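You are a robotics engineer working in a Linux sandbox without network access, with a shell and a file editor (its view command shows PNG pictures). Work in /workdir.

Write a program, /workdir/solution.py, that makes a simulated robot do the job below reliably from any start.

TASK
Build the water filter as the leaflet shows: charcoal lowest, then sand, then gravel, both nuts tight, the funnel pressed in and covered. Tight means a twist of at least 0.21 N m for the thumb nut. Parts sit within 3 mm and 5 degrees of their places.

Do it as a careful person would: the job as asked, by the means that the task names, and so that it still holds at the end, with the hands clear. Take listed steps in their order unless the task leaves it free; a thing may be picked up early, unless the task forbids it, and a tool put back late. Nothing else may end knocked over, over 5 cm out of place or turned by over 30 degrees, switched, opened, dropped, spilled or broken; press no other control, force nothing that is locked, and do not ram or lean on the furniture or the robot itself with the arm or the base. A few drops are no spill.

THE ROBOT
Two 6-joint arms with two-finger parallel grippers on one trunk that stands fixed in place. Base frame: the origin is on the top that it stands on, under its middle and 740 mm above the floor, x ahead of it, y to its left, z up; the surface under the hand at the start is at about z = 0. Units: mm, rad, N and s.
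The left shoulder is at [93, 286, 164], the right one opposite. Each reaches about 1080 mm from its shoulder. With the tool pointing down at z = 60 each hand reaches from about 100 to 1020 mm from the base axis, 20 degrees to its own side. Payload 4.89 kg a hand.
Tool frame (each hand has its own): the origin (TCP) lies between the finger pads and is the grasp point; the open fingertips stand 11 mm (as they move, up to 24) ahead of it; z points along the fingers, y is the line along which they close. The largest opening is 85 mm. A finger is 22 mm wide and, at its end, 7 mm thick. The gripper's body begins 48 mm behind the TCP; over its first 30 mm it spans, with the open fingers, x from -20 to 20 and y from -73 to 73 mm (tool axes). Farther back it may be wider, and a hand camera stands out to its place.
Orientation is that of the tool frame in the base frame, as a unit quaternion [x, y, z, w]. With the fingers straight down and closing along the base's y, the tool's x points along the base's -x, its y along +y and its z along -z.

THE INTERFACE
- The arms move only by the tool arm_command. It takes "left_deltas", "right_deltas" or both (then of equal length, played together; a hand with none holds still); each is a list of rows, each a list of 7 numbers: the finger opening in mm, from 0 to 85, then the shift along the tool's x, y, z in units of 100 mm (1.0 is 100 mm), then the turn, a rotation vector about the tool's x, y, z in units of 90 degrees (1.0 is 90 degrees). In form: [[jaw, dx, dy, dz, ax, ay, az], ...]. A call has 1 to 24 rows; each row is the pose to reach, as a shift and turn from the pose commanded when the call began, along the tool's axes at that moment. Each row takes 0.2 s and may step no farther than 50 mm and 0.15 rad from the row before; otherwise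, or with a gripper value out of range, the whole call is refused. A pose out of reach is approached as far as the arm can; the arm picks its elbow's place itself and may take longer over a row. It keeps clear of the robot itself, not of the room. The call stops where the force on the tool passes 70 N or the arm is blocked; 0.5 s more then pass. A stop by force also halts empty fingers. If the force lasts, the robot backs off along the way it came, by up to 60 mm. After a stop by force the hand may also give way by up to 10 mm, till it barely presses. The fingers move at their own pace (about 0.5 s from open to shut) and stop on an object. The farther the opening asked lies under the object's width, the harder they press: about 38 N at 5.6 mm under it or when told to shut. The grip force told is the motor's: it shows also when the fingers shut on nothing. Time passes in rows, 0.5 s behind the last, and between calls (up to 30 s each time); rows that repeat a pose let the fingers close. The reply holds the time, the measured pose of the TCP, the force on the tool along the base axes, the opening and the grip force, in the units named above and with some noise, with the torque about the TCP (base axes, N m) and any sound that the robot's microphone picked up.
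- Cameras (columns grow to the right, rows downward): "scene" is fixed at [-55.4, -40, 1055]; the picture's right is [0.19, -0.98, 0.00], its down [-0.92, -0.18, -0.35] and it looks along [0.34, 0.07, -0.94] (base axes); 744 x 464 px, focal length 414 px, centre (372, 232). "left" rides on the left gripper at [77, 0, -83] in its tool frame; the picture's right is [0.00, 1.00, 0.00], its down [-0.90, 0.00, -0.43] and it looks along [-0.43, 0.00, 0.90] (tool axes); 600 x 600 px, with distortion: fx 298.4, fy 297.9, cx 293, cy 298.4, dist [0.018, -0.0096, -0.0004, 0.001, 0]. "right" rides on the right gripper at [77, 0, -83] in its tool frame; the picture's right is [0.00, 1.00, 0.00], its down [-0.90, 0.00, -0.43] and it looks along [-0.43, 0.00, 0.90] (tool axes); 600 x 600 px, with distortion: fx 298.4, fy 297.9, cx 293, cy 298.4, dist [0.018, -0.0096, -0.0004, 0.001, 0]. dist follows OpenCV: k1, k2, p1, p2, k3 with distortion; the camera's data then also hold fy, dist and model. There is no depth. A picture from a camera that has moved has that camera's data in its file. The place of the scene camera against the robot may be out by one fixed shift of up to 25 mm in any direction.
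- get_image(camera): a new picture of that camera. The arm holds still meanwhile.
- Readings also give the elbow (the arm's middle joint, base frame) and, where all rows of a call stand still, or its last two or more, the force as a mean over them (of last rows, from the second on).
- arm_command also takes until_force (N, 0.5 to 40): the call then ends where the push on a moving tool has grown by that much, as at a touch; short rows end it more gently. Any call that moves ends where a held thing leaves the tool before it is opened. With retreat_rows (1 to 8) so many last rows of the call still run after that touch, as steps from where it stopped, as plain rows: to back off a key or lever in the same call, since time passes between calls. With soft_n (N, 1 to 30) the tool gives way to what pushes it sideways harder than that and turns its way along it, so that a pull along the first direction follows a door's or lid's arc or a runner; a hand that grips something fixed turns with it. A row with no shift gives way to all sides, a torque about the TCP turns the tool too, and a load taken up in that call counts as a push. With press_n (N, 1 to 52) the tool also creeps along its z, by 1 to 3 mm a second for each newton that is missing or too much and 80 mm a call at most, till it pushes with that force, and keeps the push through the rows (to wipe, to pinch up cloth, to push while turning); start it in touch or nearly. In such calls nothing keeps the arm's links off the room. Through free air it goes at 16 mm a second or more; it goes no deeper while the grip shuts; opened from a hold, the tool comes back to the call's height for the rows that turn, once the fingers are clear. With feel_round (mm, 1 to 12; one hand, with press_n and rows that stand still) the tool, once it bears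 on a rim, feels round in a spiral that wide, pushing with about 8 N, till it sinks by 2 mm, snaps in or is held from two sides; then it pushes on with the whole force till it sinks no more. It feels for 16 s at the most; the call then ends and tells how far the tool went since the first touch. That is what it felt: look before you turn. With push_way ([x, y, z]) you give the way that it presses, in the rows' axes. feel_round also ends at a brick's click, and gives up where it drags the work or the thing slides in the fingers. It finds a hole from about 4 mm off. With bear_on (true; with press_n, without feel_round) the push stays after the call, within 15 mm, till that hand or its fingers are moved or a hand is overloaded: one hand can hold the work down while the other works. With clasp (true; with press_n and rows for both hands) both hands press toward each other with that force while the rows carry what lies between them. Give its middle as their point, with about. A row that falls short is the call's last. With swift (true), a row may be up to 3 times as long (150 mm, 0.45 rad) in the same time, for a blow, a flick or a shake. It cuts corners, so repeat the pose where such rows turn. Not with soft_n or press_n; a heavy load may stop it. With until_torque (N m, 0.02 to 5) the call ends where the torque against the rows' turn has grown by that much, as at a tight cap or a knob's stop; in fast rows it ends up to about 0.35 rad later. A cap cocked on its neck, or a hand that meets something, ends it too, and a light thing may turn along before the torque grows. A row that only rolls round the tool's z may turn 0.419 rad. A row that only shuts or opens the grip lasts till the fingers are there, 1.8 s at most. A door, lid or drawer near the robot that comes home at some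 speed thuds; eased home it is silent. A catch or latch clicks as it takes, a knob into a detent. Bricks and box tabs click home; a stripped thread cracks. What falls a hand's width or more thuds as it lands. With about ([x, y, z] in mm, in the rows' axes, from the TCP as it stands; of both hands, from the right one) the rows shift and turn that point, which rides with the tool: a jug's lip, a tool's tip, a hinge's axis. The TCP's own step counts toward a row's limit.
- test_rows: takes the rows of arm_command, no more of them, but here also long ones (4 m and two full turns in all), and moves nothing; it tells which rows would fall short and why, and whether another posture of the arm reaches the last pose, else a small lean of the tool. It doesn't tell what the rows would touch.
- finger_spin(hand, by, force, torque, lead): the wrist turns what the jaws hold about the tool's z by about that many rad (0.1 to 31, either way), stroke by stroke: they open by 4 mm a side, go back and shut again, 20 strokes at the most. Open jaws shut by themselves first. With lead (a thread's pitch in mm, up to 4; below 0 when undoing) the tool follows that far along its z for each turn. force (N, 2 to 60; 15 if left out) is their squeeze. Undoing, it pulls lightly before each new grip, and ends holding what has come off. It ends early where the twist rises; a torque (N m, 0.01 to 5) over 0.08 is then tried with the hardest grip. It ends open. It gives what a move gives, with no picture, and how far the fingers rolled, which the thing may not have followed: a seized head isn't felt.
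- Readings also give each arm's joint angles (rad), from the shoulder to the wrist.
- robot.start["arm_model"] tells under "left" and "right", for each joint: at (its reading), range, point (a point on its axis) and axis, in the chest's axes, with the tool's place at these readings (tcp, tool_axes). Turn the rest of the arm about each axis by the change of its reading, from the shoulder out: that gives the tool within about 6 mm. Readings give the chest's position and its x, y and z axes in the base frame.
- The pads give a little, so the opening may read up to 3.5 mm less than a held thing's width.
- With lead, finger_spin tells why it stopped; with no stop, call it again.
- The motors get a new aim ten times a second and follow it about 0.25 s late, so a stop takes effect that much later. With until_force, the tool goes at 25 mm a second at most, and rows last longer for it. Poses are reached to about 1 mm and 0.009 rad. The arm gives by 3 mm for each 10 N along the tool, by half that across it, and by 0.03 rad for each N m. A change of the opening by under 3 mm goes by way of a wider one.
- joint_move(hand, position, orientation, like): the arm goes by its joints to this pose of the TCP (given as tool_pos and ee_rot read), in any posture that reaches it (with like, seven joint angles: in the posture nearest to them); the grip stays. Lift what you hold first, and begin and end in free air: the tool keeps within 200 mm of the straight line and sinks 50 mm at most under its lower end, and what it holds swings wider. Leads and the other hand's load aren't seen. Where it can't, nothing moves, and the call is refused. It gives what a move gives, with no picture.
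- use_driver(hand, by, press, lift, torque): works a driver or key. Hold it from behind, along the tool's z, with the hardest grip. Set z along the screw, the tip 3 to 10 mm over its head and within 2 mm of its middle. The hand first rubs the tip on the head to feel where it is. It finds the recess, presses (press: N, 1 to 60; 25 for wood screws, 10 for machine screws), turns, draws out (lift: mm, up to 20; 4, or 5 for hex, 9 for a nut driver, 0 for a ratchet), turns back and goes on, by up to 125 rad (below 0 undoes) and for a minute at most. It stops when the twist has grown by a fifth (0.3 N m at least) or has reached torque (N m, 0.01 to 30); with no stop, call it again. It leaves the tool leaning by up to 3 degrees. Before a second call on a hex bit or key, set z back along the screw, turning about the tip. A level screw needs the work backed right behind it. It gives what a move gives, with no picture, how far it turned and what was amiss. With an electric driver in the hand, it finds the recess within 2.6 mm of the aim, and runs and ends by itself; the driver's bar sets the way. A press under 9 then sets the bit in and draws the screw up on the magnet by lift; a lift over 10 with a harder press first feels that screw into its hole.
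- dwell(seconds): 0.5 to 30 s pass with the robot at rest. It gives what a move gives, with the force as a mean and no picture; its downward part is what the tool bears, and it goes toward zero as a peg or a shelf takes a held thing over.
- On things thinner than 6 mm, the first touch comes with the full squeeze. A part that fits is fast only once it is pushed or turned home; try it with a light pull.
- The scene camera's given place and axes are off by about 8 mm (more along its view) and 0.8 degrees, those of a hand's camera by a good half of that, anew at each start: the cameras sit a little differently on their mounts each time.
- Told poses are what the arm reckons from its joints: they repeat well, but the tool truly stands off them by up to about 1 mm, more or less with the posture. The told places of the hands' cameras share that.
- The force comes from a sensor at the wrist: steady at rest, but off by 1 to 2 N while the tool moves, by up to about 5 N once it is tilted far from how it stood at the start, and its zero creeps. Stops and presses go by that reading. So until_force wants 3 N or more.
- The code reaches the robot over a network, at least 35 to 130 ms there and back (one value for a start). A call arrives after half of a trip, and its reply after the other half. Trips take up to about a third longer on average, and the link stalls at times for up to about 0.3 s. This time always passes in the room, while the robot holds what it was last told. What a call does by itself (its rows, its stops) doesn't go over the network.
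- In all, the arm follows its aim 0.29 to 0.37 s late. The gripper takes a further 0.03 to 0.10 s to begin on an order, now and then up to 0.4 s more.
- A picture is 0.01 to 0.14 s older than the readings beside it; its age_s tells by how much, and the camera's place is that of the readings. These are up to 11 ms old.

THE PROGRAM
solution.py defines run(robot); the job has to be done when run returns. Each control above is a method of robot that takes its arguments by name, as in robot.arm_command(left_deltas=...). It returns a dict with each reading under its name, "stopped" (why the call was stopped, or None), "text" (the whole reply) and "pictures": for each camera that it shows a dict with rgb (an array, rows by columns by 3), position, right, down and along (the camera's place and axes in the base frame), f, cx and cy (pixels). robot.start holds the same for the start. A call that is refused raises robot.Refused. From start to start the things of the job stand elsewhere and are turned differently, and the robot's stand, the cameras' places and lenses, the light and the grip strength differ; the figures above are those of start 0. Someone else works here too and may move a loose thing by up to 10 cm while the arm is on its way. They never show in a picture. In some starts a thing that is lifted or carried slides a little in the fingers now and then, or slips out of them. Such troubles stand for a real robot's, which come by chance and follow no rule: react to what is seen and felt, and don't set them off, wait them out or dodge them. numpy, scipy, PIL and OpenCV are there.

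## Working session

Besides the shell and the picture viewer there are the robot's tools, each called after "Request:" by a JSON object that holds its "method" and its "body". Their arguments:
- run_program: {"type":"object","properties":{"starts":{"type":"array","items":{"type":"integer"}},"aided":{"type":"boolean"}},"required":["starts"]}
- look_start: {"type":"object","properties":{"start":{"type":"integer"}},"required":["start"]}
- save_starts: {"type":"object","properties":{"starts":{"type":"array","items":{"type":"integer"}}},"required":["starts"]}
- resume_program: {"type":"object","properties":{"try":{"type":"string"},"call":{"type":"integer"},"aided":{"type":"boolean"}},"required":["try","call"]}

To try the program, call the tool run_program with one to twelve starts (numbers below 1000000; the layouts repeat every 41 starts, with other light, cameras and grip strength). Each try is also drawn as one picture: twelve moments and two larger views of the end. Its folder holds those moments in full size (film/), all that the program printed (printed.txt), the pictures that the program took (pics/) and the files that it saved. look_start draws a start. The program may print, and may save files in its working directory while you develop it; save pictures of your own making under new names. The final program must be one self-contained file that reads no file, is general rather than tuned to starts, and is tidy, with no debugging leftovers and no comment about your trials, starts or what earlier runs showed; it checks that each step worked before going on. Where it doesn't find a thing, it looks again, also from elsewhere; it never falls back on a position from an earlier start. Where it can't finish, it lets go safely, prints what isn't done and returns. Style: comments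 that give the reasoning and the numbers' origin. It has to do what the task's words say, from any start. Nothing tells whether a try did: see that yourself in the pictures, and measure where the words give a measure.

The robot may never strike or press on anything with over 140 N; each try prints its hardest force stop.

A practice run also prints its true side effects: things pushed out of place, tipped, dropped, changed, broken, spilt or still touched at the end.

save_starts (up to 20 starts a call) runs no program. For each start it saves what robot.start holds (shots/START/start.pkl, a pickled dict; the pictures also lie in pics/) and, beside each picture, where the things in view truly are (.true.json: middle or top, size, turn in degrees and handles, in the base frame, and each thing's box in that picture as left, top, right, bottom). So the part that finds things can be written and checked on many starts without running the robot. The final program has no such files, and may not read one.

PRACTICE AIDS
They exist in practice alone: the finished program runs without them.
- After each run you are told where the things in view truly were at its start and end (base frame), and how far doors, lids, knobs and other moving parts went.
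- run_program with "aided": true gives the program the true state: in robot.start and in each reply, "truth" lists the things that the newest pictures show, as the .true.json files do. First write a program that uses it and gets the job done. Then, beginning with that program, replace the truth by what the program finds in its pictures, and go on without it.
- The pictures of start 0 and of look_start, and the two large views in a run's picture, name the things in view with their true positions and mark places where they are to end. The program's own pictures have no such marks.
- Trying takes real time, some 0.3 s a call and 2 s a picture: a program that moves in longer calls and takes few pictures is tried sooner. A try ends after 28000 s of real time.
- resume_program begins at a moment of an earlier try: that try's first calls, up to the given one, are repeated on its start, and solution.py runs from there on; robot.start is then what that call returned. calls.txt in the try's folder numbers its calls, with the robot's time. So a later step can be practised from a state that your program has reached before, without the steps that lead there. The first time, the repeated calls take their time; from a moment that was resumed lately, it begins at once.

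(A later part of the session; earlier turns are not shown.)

```bash
cd /workdir && cat src/60_job.py; cat dev/wrap.py
```

```text
# ---------------------------------------------------------------------------------------------
# The job. One hand works at a time while the other arm is swung back out of its way.
# ---------------------------------------------------------------------------------------------

# Where the left hand takes its pictures, as x, y and yaw; the right hand mirrors them. Together
# they show nearly all of the table from three or more sides.
VIEWPOINTS = ((290, 300, -150), (290, 300, -90), (360, 160, -60), (430, 230, -30), (290, 230, 90),
              (290, 300, 120))
PARKED = np.array([-2.6, -0.25, 1.45, 1.2, math.pi / 2, 0.0])
HOVER = 90.0        # this far behind a grip, the part is in the middle of the hand's picture
SPINS = np.arange(24) * 15 * DEG
TRIES = 6


class Job:
    def __init__(self, robot):
        self.robot = robot
        self.hands = (Hand(robot, 'left', 1), Hand(robot, 'right', -1))
        self.hand = self.hands[0]
        self.table = Table()
        self.calibrated = False

    # ----- Room to move -----

    def gap(self, hand, tool, opening, things, load=None, margin=0):
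        """The least room that the arm, the hand and its load have at this pose, beyond a margin
        round the things."""
        angles = hand.linkage.joints(tool)
        if angles is None:
            return -math.inf
        links = hand.linkage.capsules(angles)
        parked = next(h for h in self.hands if h is not hand).linkage.capsules(PARKED)
        bodies = [Thing(gripper(opening), tool)] + ([Thing(load.shape, tool @ load.pose)] if load else [])
        skin = np.concatenate([body.skin for body in bodies])
        (wrist, wrist_girth), (arm, arm_girth) = beads(links[5:]), beads(links[2:])
        # The robot blocks a move that comes within some 40 mm of its arms' capsules.
        gaps = [capsule_distance(skin[::3], np.vstack([links[:4], parked])).min() - 42,
                (capsule_distance(wrist, links[:3]) - wrist_girth).min() - 42,
                (capsule_distance(arm, parked) - arm_girth).min() - 42,
                capsule_distance(skin[::3], MAST).min() - 5,
                (capsule_distance(arm, MAST) - arm_girth).min() - 5,
                WALL_X - max(skin[:, 0].max(), (arm[:, 0] + arm_girth).max()),
                (arm[:, 2] - arm_girth).min() - 10,
                # The table's height is known far better than any thing's place.
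                4 * bodies[0].skin[:, 2].min()]
        for thing in things:
            for body in bodies:
                near = thing.skin[norm(thing.skin - body.middle) < body.shape.reach + 20]
                if len(near):
                    gaps.append(body.distance(near).min() - margin)
            if capsule_distance(thing.middle[None], links[4:7])[0] < thing.shape.reach + 25:
                gaps.append(capsule_distance(thing.skin[::4], links[4:7]).min() - 10)
        return min(gaps)

    def intrusion(self, hand, tool, opening, load=None):
        """How deep the points of the hand, its load and the forearm lie under the relief."""
        points, girth = beads(hand.linkage.capsules(hand.linkage.joints(tool))[4:])
        rims = [points + girth[:, None] * way for way in (*np.eye(3)[:2], *-np.eye(3))]
        skins = [gripper(opening).skin] + ([load.skin] if load else [])
        return self.table.relief.depth(np.concatenate([apply(tool, np.concatenate(skins)), *rims]))

    def route(self, start, goal):
        """A way straight up, across by the joints and straight down, as low as clears all things."""
        hand, things = self.hand, self.table.things()

        def clear(tool):
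            return (self.gap(hand, tool, hand.opening, things, hand.load, margin=15) > 0
                    and self.intrusion(hand, tool, hand.opening, hand.load).max() < -15)

        for level in np.arange(min(start[2, 3], goal[2, 3]), 640, 30):
            ends = [hand.linkage.raised(end, level) for end in (start, goal)]
            first, last = map(hand.linkage.joints, ends)
            if first is None or last is None:
                continue
            rough = np.array([hand.linkage.tool(q)[:3, 3] for q in np.linspace(first, last, 9)])
            turned = np.abs(last - first)[[0, 3, 4, 5]].max() + norm(rotvec(inverse(ends[0]) @ ends[1]))
            count = math.ceil(max(8 * norm(np.diff(rough, axis=0)).max() / 22, turned / 0.13, 1))
            sweep = [hand.linkage.tool(q) for q in np.linspace(first, last, 2 * math.ceil(count / 2) + 1)]
            if all(map(clear, sweep)):
                # The arm lags and would cut the corners, so they are held for two rows.
                return [*[ends[0]] * 2, *sweep[2::2], ends[1], goal]
        return None

    def travel(self, goal):
        hand = self.hand
        way = self.route(hand.aim, goal)
        if not way:
            middle = downward(350, hand.side * 200, 420)
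            legs = self.route(hand.aim, middle), self.route(middle, goal)
            if not all(legs):
                raise Setback('no free way')
            way = legs[0] + legs[1]
        hand.move(*way)

    def park(self):
        self.travel(self.hand.linkage.tool(PARKED))

    def work_with(self, hand):
        if hand is not self.hand:
            self.park()
            self.hand = hand

    def begin(self):
        """The hands start close over the leaflet: up first, then each to its own side."""
        for hand in self.hands:
            hand.rise(400 - hand.aim[2, 3])
            hand.move(downward(450, hand.side * 450, 400))
        self.hand = self.hands[1]
        self.work_with(self.hands[0])

    # ----- Looking -----

    def survey(self):
        views = []
        self.table.relief = Relief()
        for hand in sorted(self.hands, key=lambda h: h is not self.hand):
            self.work_with(hand)
            hand.jaw = 85.0
            for x, y, yaw in VIEWPOINTS:
                self.travel(downward(x, hand.side * y, 330, hand.side * yaw * DEG, -0.25))
                views.append(hand.look())
        if not self.calibrated:
            self.table.calibrate(views)
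            self.calibrated = True
        self.table.take_stock(views)

    def sight_load(self, part):
        """Sees the held part and the stand in one picture. Returns the stand as seen."""
        hand = self.hand
        view = hand.look()
        expected = Thing(part.shape, view.tool @ hand.load.pose)
        spin = 0.05 if part.shape.period else 0
        seen = fit(expected, [view], (2, 2, 1, 0.02, 0.02, spin), spans=(5, 3, 2, 1.5))
        # It may have slid in the fingers; that is believed where it fits plainly better.
        slid = locate(part.shape, part.hue, [expected.pose], [view], (5, 5, 5, 0.15, 0.15, 2 * spin))
        if slid.score > seen.score + 0.05:
            seen = slid
        if seen.score > 0.8 * BELIEVED:
            hand.load = Thing(part.shape, inverse(view.tool) @ seen.pose, seen.score)
        return self.table.sight_stand([view], [seen])

    # ----- Taking a part -----

    def best_seat(self, hand, part, held):
        """The room that the hand has at the best of the part's seats, and that seat. held is the
        part's pose in the tool's frame. All of the filter stands upright, so the way down is
        nowhere narrower than at its end."""
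        things = self.table.things(part)
        options = []
        for seat in part.seats():
            tool = self.table.stand.pose @ seat @ inverse(held)
            top = shift(0, 0, self.clear_height(part)) @ tool
            gap = min(self.gap(hand, t, round(part.width + 8), things) for t in (tool, top))
            if gap > 1.5:
                roll = abs(hand.linkage.joints(tool)[5])
                unknown = np.maximum(self.intrusion(hand, tool, round(part.width)), 0).mean()
                options.append((min(gap, 12) - 0.3 * roll - unknown, gap, seat))
        return max(options, key=lambda option: option[0])[1:] if options else (0, None)

    @staticmethod
    def clear_height(part):
        """How far over its seat the part is well clear of the rods and of the filter."""
        return max(ROD_TOP - part.seat[1], part.entry) + 28

    def plan_grip(self, part):
        """The hand and the grip for a loose part. A grip along its axis lets it go straight to its
        seat; a leaning one serves to stand it up on a better place."""
        thing, things = self.table.loose[part], self.table.things(part)
        opening = round(part.width + 14)
        seat_gaps = {}
        for leans in ((0,), (-20, 20, -45, 45, -62, 62)):
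            options = []
            for hand, spin, lean in itertools.product(self.hands, SPINS, leans):
                grip = part.grip(spin, lean * DEG)
                tool = thing.pose @ grip
                if tool[2, 2] > -0.4 or Thing(gripper(opening), grip).distance(part.shape.skin).min() < 0:
                    continue
                gap = min(self.gap(hand, tool @ shift(0, 0, -back), opening, things) for back in (0, 45, HOVER))
                if gap < 1.5:
                    continue
                key = hand, lean, spin if part.shape.period else 0
                if key not in seat_gaps:
                    seat_gaps[key] = 0 if lean else self.best_seat(hand, part, inverse(grip))[0]
                unknown = np.maximum(self.intrusion(hand, tool, opening), 0).mean()
                angles = hand.linkage.joints(tool)
                worth = (min(gap, 12) + 2 * min(seat_gaps[key], 10) - 4 * unknown + 2 * (hand is self.hand)
                         - 0.3 * abs(angles[5]) - 10 * max(1.2 - angles[2], 0)
                         - 4 * (lean * DEG) ** 2 - 4 * tool[2, 2])
                options.append((worth, hand, grip))
            if options:
                return max(options, key=lambda option: option[0])[1:]
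        raise Setback('no hand can grip it where it lies')

    def pick(self, part):
        hand, grip = self.plan_grip(part)
        self.work_with(hand)
        planned = self.table.loose[part]
        hand.jaw = part.width + 14.0
        self.travel(planned.pose @ grip @ shift(0, 0, -HOVER))
        seen = locate(part.shape, part.hue, [planned.pose], [hand.look()], part.slack, self.table.things(part))
        del self.table.loose[part]
        if seen.score < BELIEVED:
            raise Setback('it is not where it was')
        if norm(seen.middle - planned.middle) > 6 or angle_between(seen.pose[:3, 2], planned.pose[:3, 2]) > 0.15:
            self.table.loose[part] = seen
            raise Setback('it has moved a little')
        tool = seen.pose @ grip
        hand.move(tool @ shift(0, 0, -HOVER + 15))
        if hand.probe(tool @ shift(0, 0, -5)) or hand.probe(tool, 1.5) and norm(hand.aim[:3, 3] - tool[:3, 3]) > 3:
            raise Setback('the hand met something on its way to the grip')
        if abs(hand.shut() - part.width) > 4:
            hand.open(part.width + 14)
            raise Setback('the jaws did not close on it as they should')
        hand.load = Thing(part.shape, inverse(grip))
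        # 35 mm take a sleeve off its peg.
        hand.rise(35)

    def set_down(self, part):
        """Stands the held part upright on a free place in easy reach of both hands."""
        hand, things = self.hand, self.table.things()
        places, room = self.table.relief.free_places(things)
        worth = np.minimum(room - part.shape.reach, 45) - 0.1 * norm(places - (330, 0, 0))
        for place in places[np.argsort(-worth)[:300:10]]:
            options = []
            for spin in SPINS:
                tool = pose(place) @ turn(0, 0, spin) @ inverse(hand.load.pose)
                gap = min(self.gap(hand, t, round(part.width + 14), things, hand.load)
                          for t in (tool, shift(0, 0, 50) @ tool, tool @ shift(0, 0, -50)))
                if gap > 3:
                    unknown = np.maximum(self.intrusion(hand, tool, hand.opening), 0).mean()
                    options.append((min(gap, 15) - 4 * unknown, tool))
            if options:
                tool = max(options, key=lambda option: option[0])[1]
                self.travel(shift(0, 0, 50) @ tool)
                hand.probe(shift(0, 0, 8) @ tool) or hand.probe(shift(0, 0, -8) @ tool, 1.5)
                self.table.loose[part] = Thing(part.shape, tool @ hand.load.pose)
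                hand.open(part.width + 14)
                hand.move(hand.aim @ shift(0, 0, -50), step=15)
                return
        raise Setback('no free place to stand it on')

    # ----- Building it in -----

    def insert(self, part):
        """Lowers the held part into its seat. Returns that seat, or None if the grip won't do."""
        hand = self.hand
        stand, seat = self.table.stand, self.best_seat(hand, part, hand.load.pose)[1]

        def over(height):
            return stand.pose @ shift(0, 0, height) @ seat @ inverse(hand.load.pose)

        def height():
            return apply(inverse(stand.pose @ seat), (hand.measured @ hand.load.pose)[:3, 3])[2]

        def lower():
            """Slowly where the part meets the filter and where it comes home."""
            for level, step in ((part.entry - 4, 1.5), (7, 5.0), (-4, 1.5)):
                if level < height() and hand.probe(over(level), step):
                    break
            hand.settle()
            return height() < 0.4 * min(part.entry, 8)

        if seat is None or angle_between(hand.load.pose[:3, 2], -UP) > 15 * DEG:
            return None
        self.travel(over(self.clear_height(part)))
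        stand = self.sight_load(part)
        if self.gap(hand, over(0), hand.opening, self.table.things()) < 1.5:
            return None
        hand.move(over(self.clear_height(part) - 10))
        if hand.probe(over(part.entry + 8)):
            raise Setback('it met something over its seat')
        for _ in range(3):
            stand = self.sight_load(part)
            hand.move(over(part.entry + 4), step=5)
            if lower():
                return seat
            hand.press(8, feel_round=4)
            if height() < 0.4 * min(part.entry, 8) or height() < part.entry - 4 and hand.probe(
                    shift(0, 0, -height() - 4) @ hand.aim, 3) and height() < 3:
                return seat
            hand.rise(part.entry + 8 - height())
        raise Setback('it will not go into its seat')

    def inspect(self, part, seat):
        """Looks at a part that was let go in the stand. Returns how far it is off that seat."""
        view = self.hand.look()
        expected = Thing(part.shape, self.table.stand.pose @ seat)
        place = self.table.sight_stand([view], [expected]).pose @ seat
        seen = fit(Thing(part.shape, place), [view], (2, 2, 3, 0.04, 0.04, 0), self.table.things(part),
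                   (6, 3, 2, 1.5))
        if seen.score < 0.8 * BELIEVED:
            raise Setback('it is not to be seen in its seat')
        return inverse(place) @ seen.pose

    def tighten(self, part, seat):
        hand = self.hand
        for _ in range(6):
            hand.reply = self.robot.finger_spin(hand=hand.name, by=31, force=15, torque=0.3, lead=1.25)
            hand.jaw, hand.load = part.width + 15.0, None
            hand.resync()
            if 'rose to the torque' in hand.reply['text']:
                return shift(0, 0, -7.5) @ seat
        raise Setback('it does not come tight')

    def build_in(self, part):
        if part not in self.table.loose:
            self.survey()
        if part not in self.table.loose:
            raise Setback('it is not to be seen')
        self.pick(part)
        hand = self.hand
        seat = self.insert(part)
        if seat is None:
            raise Setback('it has to be gripped anew')
        if part.shape is NUT:
            seat = self.tighten(part, seat)
        if part.shape is FUNNEL:
            hand.press(25)
        hand.open(part.width + 8)
        hand.rise(45)
        off = self.inspect(part, seat)
        if norm(off[:3, 3]) > 4 or angle_between(off[:3, 2], UP) > 6 * DEG:
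            raise Setback('it does not sit right')
        self.table.seated[part] = seat

    def recover(self, part):
        """Frees the hand: what it still holds is stood on the table."""
        if self.hand.load:
            self.set_down(part)
        else:
            self.hand.open(part.width + 8)

    def install(self, part):
        for attempt in range(TRIES):
            try:
                if attempt:
                    self.recover(part)
                self.build_in(part)
                return True
            except Setback as setback:
                print(f'{part.name}: {setback}')
        return False


def run(robot):
    job = Job(robot)
    job.begin()
    for k, part in enumerate(PARTS):
        if not job.install(part):
            print('Not done:', ', '.join(p.name for p in PARTS[k:]))
            break
    job.park()


# ===== dev wrapper =====
import pickle, sys, time, traceback, builtins
np.set_printoptions(precision=1, suppress=True, linewidth=200)
LOG = []; TXT = []; G = {'t': 0, 'truth': [], 'job': None, 'tag': ''}
TN = {'cup':'steel cup','spout plate':'spout plate','charcoal':'charcoal cartridge','sand':'sand cartridge','gravel':'gravel cartridge','first sleeve':'spacer sleeve','second sleeve':'spacer sleeve','top plate':'top plate','first nut':'thumb nut','second nut':'thumb nut','funnel':'funnel','lid':'funnel lid','stand':'filter stand'}
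def say(*a):
    TXT.append(f"{G['t']:6.1f} " + ' '.join(map(str, a)))
def flush():
    open('log.txt', 'w').write('\n'.join(TXT) + '\n'); pickle.dump(LOG, open('log.pkl', 'wb'))
def print(*a):
    say('PRINT', *a); builtins.print(f"{G['t']:.0f}", *a)
def vs(name, thing):
    T = [t for t in G['truth'] if t['name'] == TN[name]]
    s = f"{name} {thing.score:.2f} at {thing.middle} tilt {thing.tilt/DEG:.1f}"
    if T:
        t = min(T, key=lambda t: norm(thing.middle - t['centre']))
        s += f" | err {thing.middle - t['centre']} true tilt {t['tilt']}"
        if thing.shape.period: s += f" dyaw {wrap(heading(thing.pose) - t['yaw']*DEG, math.pi)/DEG:.1f}"
    return s
class Spy:
    def __init__(s, r): s.r = r; s.start = r.start; s.Refused = r.Refused
    def __getattr__(s, n):
        f = getattr(s.r, n)
        def call(**k):
            r = f(**k); G['t'] = r.get('time_s', G['t'])
            if n == 'get_image':
                p = r['pictures'][k['camera']]; G['truth'] = r.get('truth', []); j = G['job']; h = j.hand
                LOG.append(dict(t=G['t'], tag=G['tag'], hand=k['camera'], cam={a: b for a, b in p.items() if a != 'rgb'}, truth=G['truth'], width=float(h.read('width')),
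                    told=h.lens.told, mount=h.lens.mount, load=h.load and h.load.pose, stand=j.table.stand and j.table.stand.pose,
                    loose={q.name: t.pose for q, t in j.table.loose.items()}, seated={q.name: t for q, t in j.table.seated.items()}))
            else:
                ex = [l[:170] for l in r['text'].split('\n') if l and not l.startswith(('left', 'right', 'chest', 'time', 'stops so', 'head pan'))]
                if ex or k.get('press_n'):
                    h = k.get('hand') or ('left' if 'left_deltas' in k else 'right' if 'right_deltas' in k else G['job'].hand.name)
                    say('   ', n, {a: b for a, b in k.items() if 'deltas' not in a}, r[h + '_tool_pos'], 'F', r[h + '_wrist_force'], 'w', r[h + '_width'], [e.replace('the force on the tool changed by as much as was asked', 'TOUCH').split('; the commanded')[0] for e in ex])
            return r
        return call
def hook(cls, name, before=None, after=None):
    f = getattr(cls, name)
    def g(self, *a, **k):
        if before: before(self, *a)
        t = time.process_time(); r = f(self, *a, **k)
        if after: after(self, r, time.process_time() - t, *a)
        return r
    setattr(cls, name, g)
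def tag(n):
    def b(self, *a):
        G['tag'] = n + ':' + (a[0].name if a and hasattr(a[0], 'name') else ''); say(G['tag'], 'pic', len(LOG)); flush()
    return b
for n in ('survey', 'pick', 'insert', 'inspect', 'tighten', 'set_down', 'recover'): hook(Job, n, tag(n))
def stock(self, r, dt, views):
    G['truth'] = [t for e in LOG[-len(views):] for t in e['truth']]
    say('stock cpu', round(dt), vs('stand', self.stand))
    for p, t in self.loose.items(): say('     ', vs(p.name, t))
hook(Table, 'take_stock', None, stock)
hook(Table, 'calibrate', None, lambda s, r, dt, v: say('calibrate cpu', round(dt), [(inverse(h.lens.told) @ h.lens.mount)[:3, 3] for h in G['job'].hands]))
hook(Table, 'sight_stand', None, lambda s, r, dt, *a: say('    ', vs('stand', r)))
hook(Job, 'plan_grip', None, lambda s, r, dt, p: say('   grip', r[0].name, 'spin', round(heading(r[1] @ turn(0, math.pi, 0)) / DEG), 'lean', round(angle_between(r[1][:3, 2], -UP) / DEG), 'cpu', round(dt, 1)))
hook(Job, 'route', None, lambda s, r, dt, *a: say('   route', r and round(max(p[2, 3] for p in r)), 'to', a[1][:3, 3], 'cpu', round(dt, 1)) if not r or dt > 3 or s.hand.load else None)
hook(Job, 'sight_load', None, lambda s, r, dt, p: say('     load', vs(p.name, Thing(p.shape, s.hand.measured @ s.hand.load.pose, s.hand.load.score)), 'in hand', apply(s.hand.load.pose, (0, 0, p.pinch)) - (0, 0, tip_reach(p.width) - p.depth), 'lean', round(angle_between(s.hand.load.pose[:3, 2], -UP) / DEG, 1)))
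hook(Job, 'inspect', None, lambda s, r, dt, p, seat: say('     off', r[:3, 3], round(angle_between(r[:3, 2], UP) / DEG, 1), vs(p.name, Thing(p.shape, s.table.stand.pose @ seat))))
hook(Hand, 'shut', None, lambda s, r, dt: say('     shut', r, s.read('grasp_force'), s.read('tool_pos'), 'F', s.read('wrist_force')))
_locate = locate
def locate(shape, hue, guesses, views, slack, others=()):
    r = _locate(shape, hue, guesses, views, slack, others)
    if G['tag'].startswith('pick') and len(views) == 1: say('     hover', vs(G['tag'][5:], r))
    return r
hook(Job, '__init__', None, lambda s, *a: G.update(job=s))
_run = run
def run(robot):
    try: _run(Spy(robot))
    except Exception as e: say(traceback.format_exc()); print('CRASH', repr(e)[:100])
    say('end'); flush()
```

```bash
cd /workdir; ls; ls tries 2>/dev/null | tail -8; cat dev/lg.sh dev/mk.sh dev/build.sh dev/show.py dev/tools.py dev/fake.py dev/smoke.py
```

```text
dev
pics
runs
shots
solution.py
src
src_v1
start0
view
#!/bin/bash
# lg.sh run from to : filtered log between two times
grep -v -E "^ *[0-9.]+ +(arm_command|dwell) .*\['head pan[^']*'\]$" /workdir/runs/$1/log.txt | sed -E "s/'head pan[^']*',? ?//; s/ true tilt/ tt/; s/arm_command //; s/ +/ /g" | awk -v a=$2 -v b=$3 '$1>=a && $1<=b' | cut -c1-${4:-190}
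#!/bin/bash
# dev build: solution + wrapper (+ optional extra file)
cd /workdir; dev/build.sh; cat dev/sol.py dev/wrap.py $1 > solution.py; python3 -m pyflakes dev/sol.py 2>/dev/null; python3 -c "import ast;ast.parse(open('solution.py').read())"
#!/bin/bash
cd /workdir; cat src/*.py > dev/sol.py
"""show.py run i,j,k [size]: crops of pictures round the part in question with the believed outline"""
from tools import *
log,V=load_run(sys.argv[1]); size=float(sys.argv[3]) if len(sys.argv)>3 else 170; ims=[];lab=[]
for i in map(int,sys.argv[2].split(',')):
    v=V[i]; e=v.e; name=e['tag'].split(':')[1]; p=NAMED[name]
    P=v.tool@e['load'] if e['load'] is not None else e['loose'].get(name)
    if P is None: P=e['stand']@p.seats()[0]
    t=Thing(p.shape,P); ims.append(crop(v,[t],t.middle,size,px=390)); lab.append(f"{i} {e['tag']}")
sheet(ims,'/workdir/view/show.png',min(4,len(ims)),1.0,lab)
import sys; sys.path.insert(0,'/workdir/dev')
import pickle,glob,time,re,json,os
from sol import *
from data import dataset
from sheet import sheet
SH={'filter stand':STAND,'steel cup':CUP,'spacer sleeve':SLEEVE,'spout plate':SPOUT_PLATE,'top plate':TOP_PLATE,'charcoal cartridge':CARTRIDGE,'sand cartridge':CARTRIDGE,'gravel cartridge':CARTRIDGE,'funnel lid':LID,'thumb nut':NUT,'funnel':FUNNEL}
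def lenses(start):
    d=pickle.load(open(f'/workdir/shots/{start}/start.pkl','rb')); L={}
    for h in ('left','right'):
        L[h]=Lens(d['pictures'][h],pose(d[h+'_tool_pos'],Rotation.from_matrix(np.array(d['arm_model'][h]['tool_axes']).T).as_matrix()))
    return L
def load_set(d):
    log,T=dataset(d); L=lenses(int(d.split('start')[-1]))
    V=[View(L[e['hand']],e['cam'],85) for e in log]
    for v,e in zip(V,log): v.tag=e['tag']; v.hand=e['hand']
    return L,V,T
def tpose(t):
    s=SH[t['name']]
    if t['name']=='leaflet': return shift(*t['centre'][:2],0)@turn(0,0,t['yaw']*DEG)@shift(0,-96,0)
    return shift(*t['centre'][:2],t['centre'][2]-t['size'][2]/2 if t['tilt'] else t['foot_top_z'][0])@turn(0,0,t['yaw']*DEG)
def crop(view,things,centre,size,px=300,others=()):
    c=view.pixels(np.array(centre,float)); d=apply(inverse(view.camera),np.array(centre,float))[2]
    s=px/(size*298/d)
    M=np.array([[s,0,px/2-s*c[0]],[0,s,px/2-s*c[1]]])
    im=cv2.warpAffine(view.rgb,M,(px,px),flags=cv2.INTER_CUBIC)
    im=(255*np.clip(im/np.percentile(im,99.5),0,1)**0.8).astype(np.uint8)
    for t in things:
        p,_=visible_edges(t,view,others)
        for q in view.pixels(apply(t.pose,p)):
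            q=M@[*q,1]; cv2.circle(im,(int(round(q[0])),int(round(q[1]))),1,(0,255,0),-1)
    return im
def load_run(d):
    """Views of a dev run, with the mounts as last calibrated; view.e is the log entry."""
    if not os.path.isdir(d): d=glob.glob(f'/workdir/runs/{d}')[0]
    log=pickle.load(open(d+'/log.pkl','rb')); f=sorted(x for x in glob.glob(d+'/pics/*.png') if '/000_' not in x)
    assert len(f)>=len(log),(len(f),len(log))
    L={}
    class Lazy(dict):
        def __missing__(s,i):
            e=log[i]; cam=dict(e['cam'],rgb=cv2.imread(f[i])[...,::-1].copy()); h=e['hand']
            if h not in L:
                L[h]=Lens(cam,camera_pose(cam)@inverse(e['told'])); L[h].mount=[x for x in log if x['hand']==h][-1]['mount']
            v=View(L[h],cam,e['width']); v.e=e; v.i=i; s[i]=v; return v
    V=Lazy()
    for i in range(12): V[i]
    return log,V
TN = {'cup':'steel cup','spout plate':'spout plate','charcoal':'charcoal cartridge','sand':'sand cartridge','gravel':'gravel cartridge','first sleeve':'spacer sleeve','second sleeve':'spacer sleeve','top plate':'top plate','first nut':'thumb nut','second nut':'thumb nut','funnel':'funnel','lid':'funnel lid','stand':'filter stand'}
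def nearest(truth,name,p):
    T=[t for t in truth if t['name']==TN.get(name,name)]
    return min(T,key=lambda t:norm(np.subtract(t['centre'],p))) if T else None
"""Offline robot: kinematics only; survey pictures come from an old dataset."""
from tools import *
import sol
class Fake:
    class Refused(Exception): pass
    def __init__(s,start):
        s.start=pickle.load(open(f'/workdir/shots/{start}/start.pkl','rb')); s.r={k:v for k,v in s.start.items()}; s.t=0
        s.T={h:pose(s.r[h+'_tool_pos'],Rotation.from_quat(s.r[h+'_ee_rot']).as_matrix()) for h in('left','right')}; s.trace=[]
    def arm_command(s,left_deltas=None,right_deltas=None,**k):
        h='left' if left_deltas else 'right'; rows=left_deltas or right_deltas; T0=prev=s.T[h]; assert 1<=len(rows)<=24
        for r in rows:
            T=T0@twist(np.r_[np.array(r[1:4])*100,np.array(r[4:])*math.pi/2]); d=inverse(prev)@T
            assert norm(d[:3,3])<=50 and norm(rotvec(d))<=0.15 and 0<=r[0]<=85,(d,r); prev=T; s.trace.append((h,T))
        s.T[h]=T; s.t+=0.2*len(rows)+0.5
        s.r=dict(s.r,stopped=None,text='',**{h+'_tool_pos':T[:3,3],h+'_ee_rot':Rotation.from_matrix(T[:3,:3]).as_quat(),h+'_width':max(rows[-1][0],s.__dict__.get('w',0))}); return s.r
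    def dwell(s,seconds): s.t+=seconds; return s.r
"""Runs solution.py offline with canned pictures and a vision that believes its priors."""
import sys,os; sys.path.insert(0,'/workdir'); 
from fake import *
import solution as S
from truth import truth
os.chdir('/tmp'); st=int(sys.argv[1]) if len(sys.argv)>1 else 0
class F2(Fake):
    def get_image(s,camera):
        p=dict(s.start['pictures'][camera]); h=[h for h in S.G['job'].hands if h.name==camera][0]; C=s.T[camera]@h.lens.told
        p.update(position=C[:3,3],right=C[:3,0],down=C[:3,1],along=C[:3,2]); return dict(pictures={camera:p})
    def arm_command(s,**k):
        rows=k.get('left_deltas') or k.get('right_deltas'); s.w=S.NAMED[S.G['tag'].split(':')[1]].width if rows[-1][0]==0 else 0
        r=Fake.arm_command(s,**k); r['time_s']=s.t; return r
    def finger_spin(s,**k): return dict(s.r,text='rose to the torque')
L,V,T=load_set(f'/workdir/runs/010_start{st}'); SV=[v for v in V if v.tag=='survey']
tb=Table(); tb.calibrate(SV); tb.take_stock(SV)
def stock(self,views):
    if not self.loose and not self.seated:
        self.stand=S.Thing(S.STAND,tb.stand.pose); self.loose={S.NAMED[p.name]:S.Thing(S.NAMED[p.name].shape,t.pose) for p,t in tb.loose.items()}; self.relief.heights=tb.relief.heights
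S.Table.take_stock=stock; S.Table.calibrate=lambda *a:None
S.anneal=lambda shape,hue,poses,*a:poses[0]; S.hue_share=lambda *a:1; S.fit=lambda thing,*a,**k:S.Thing(thing.shape,thing.pose,0.6)
S.run(F2(st)); print(open("log.txt").read()[-300:])
```

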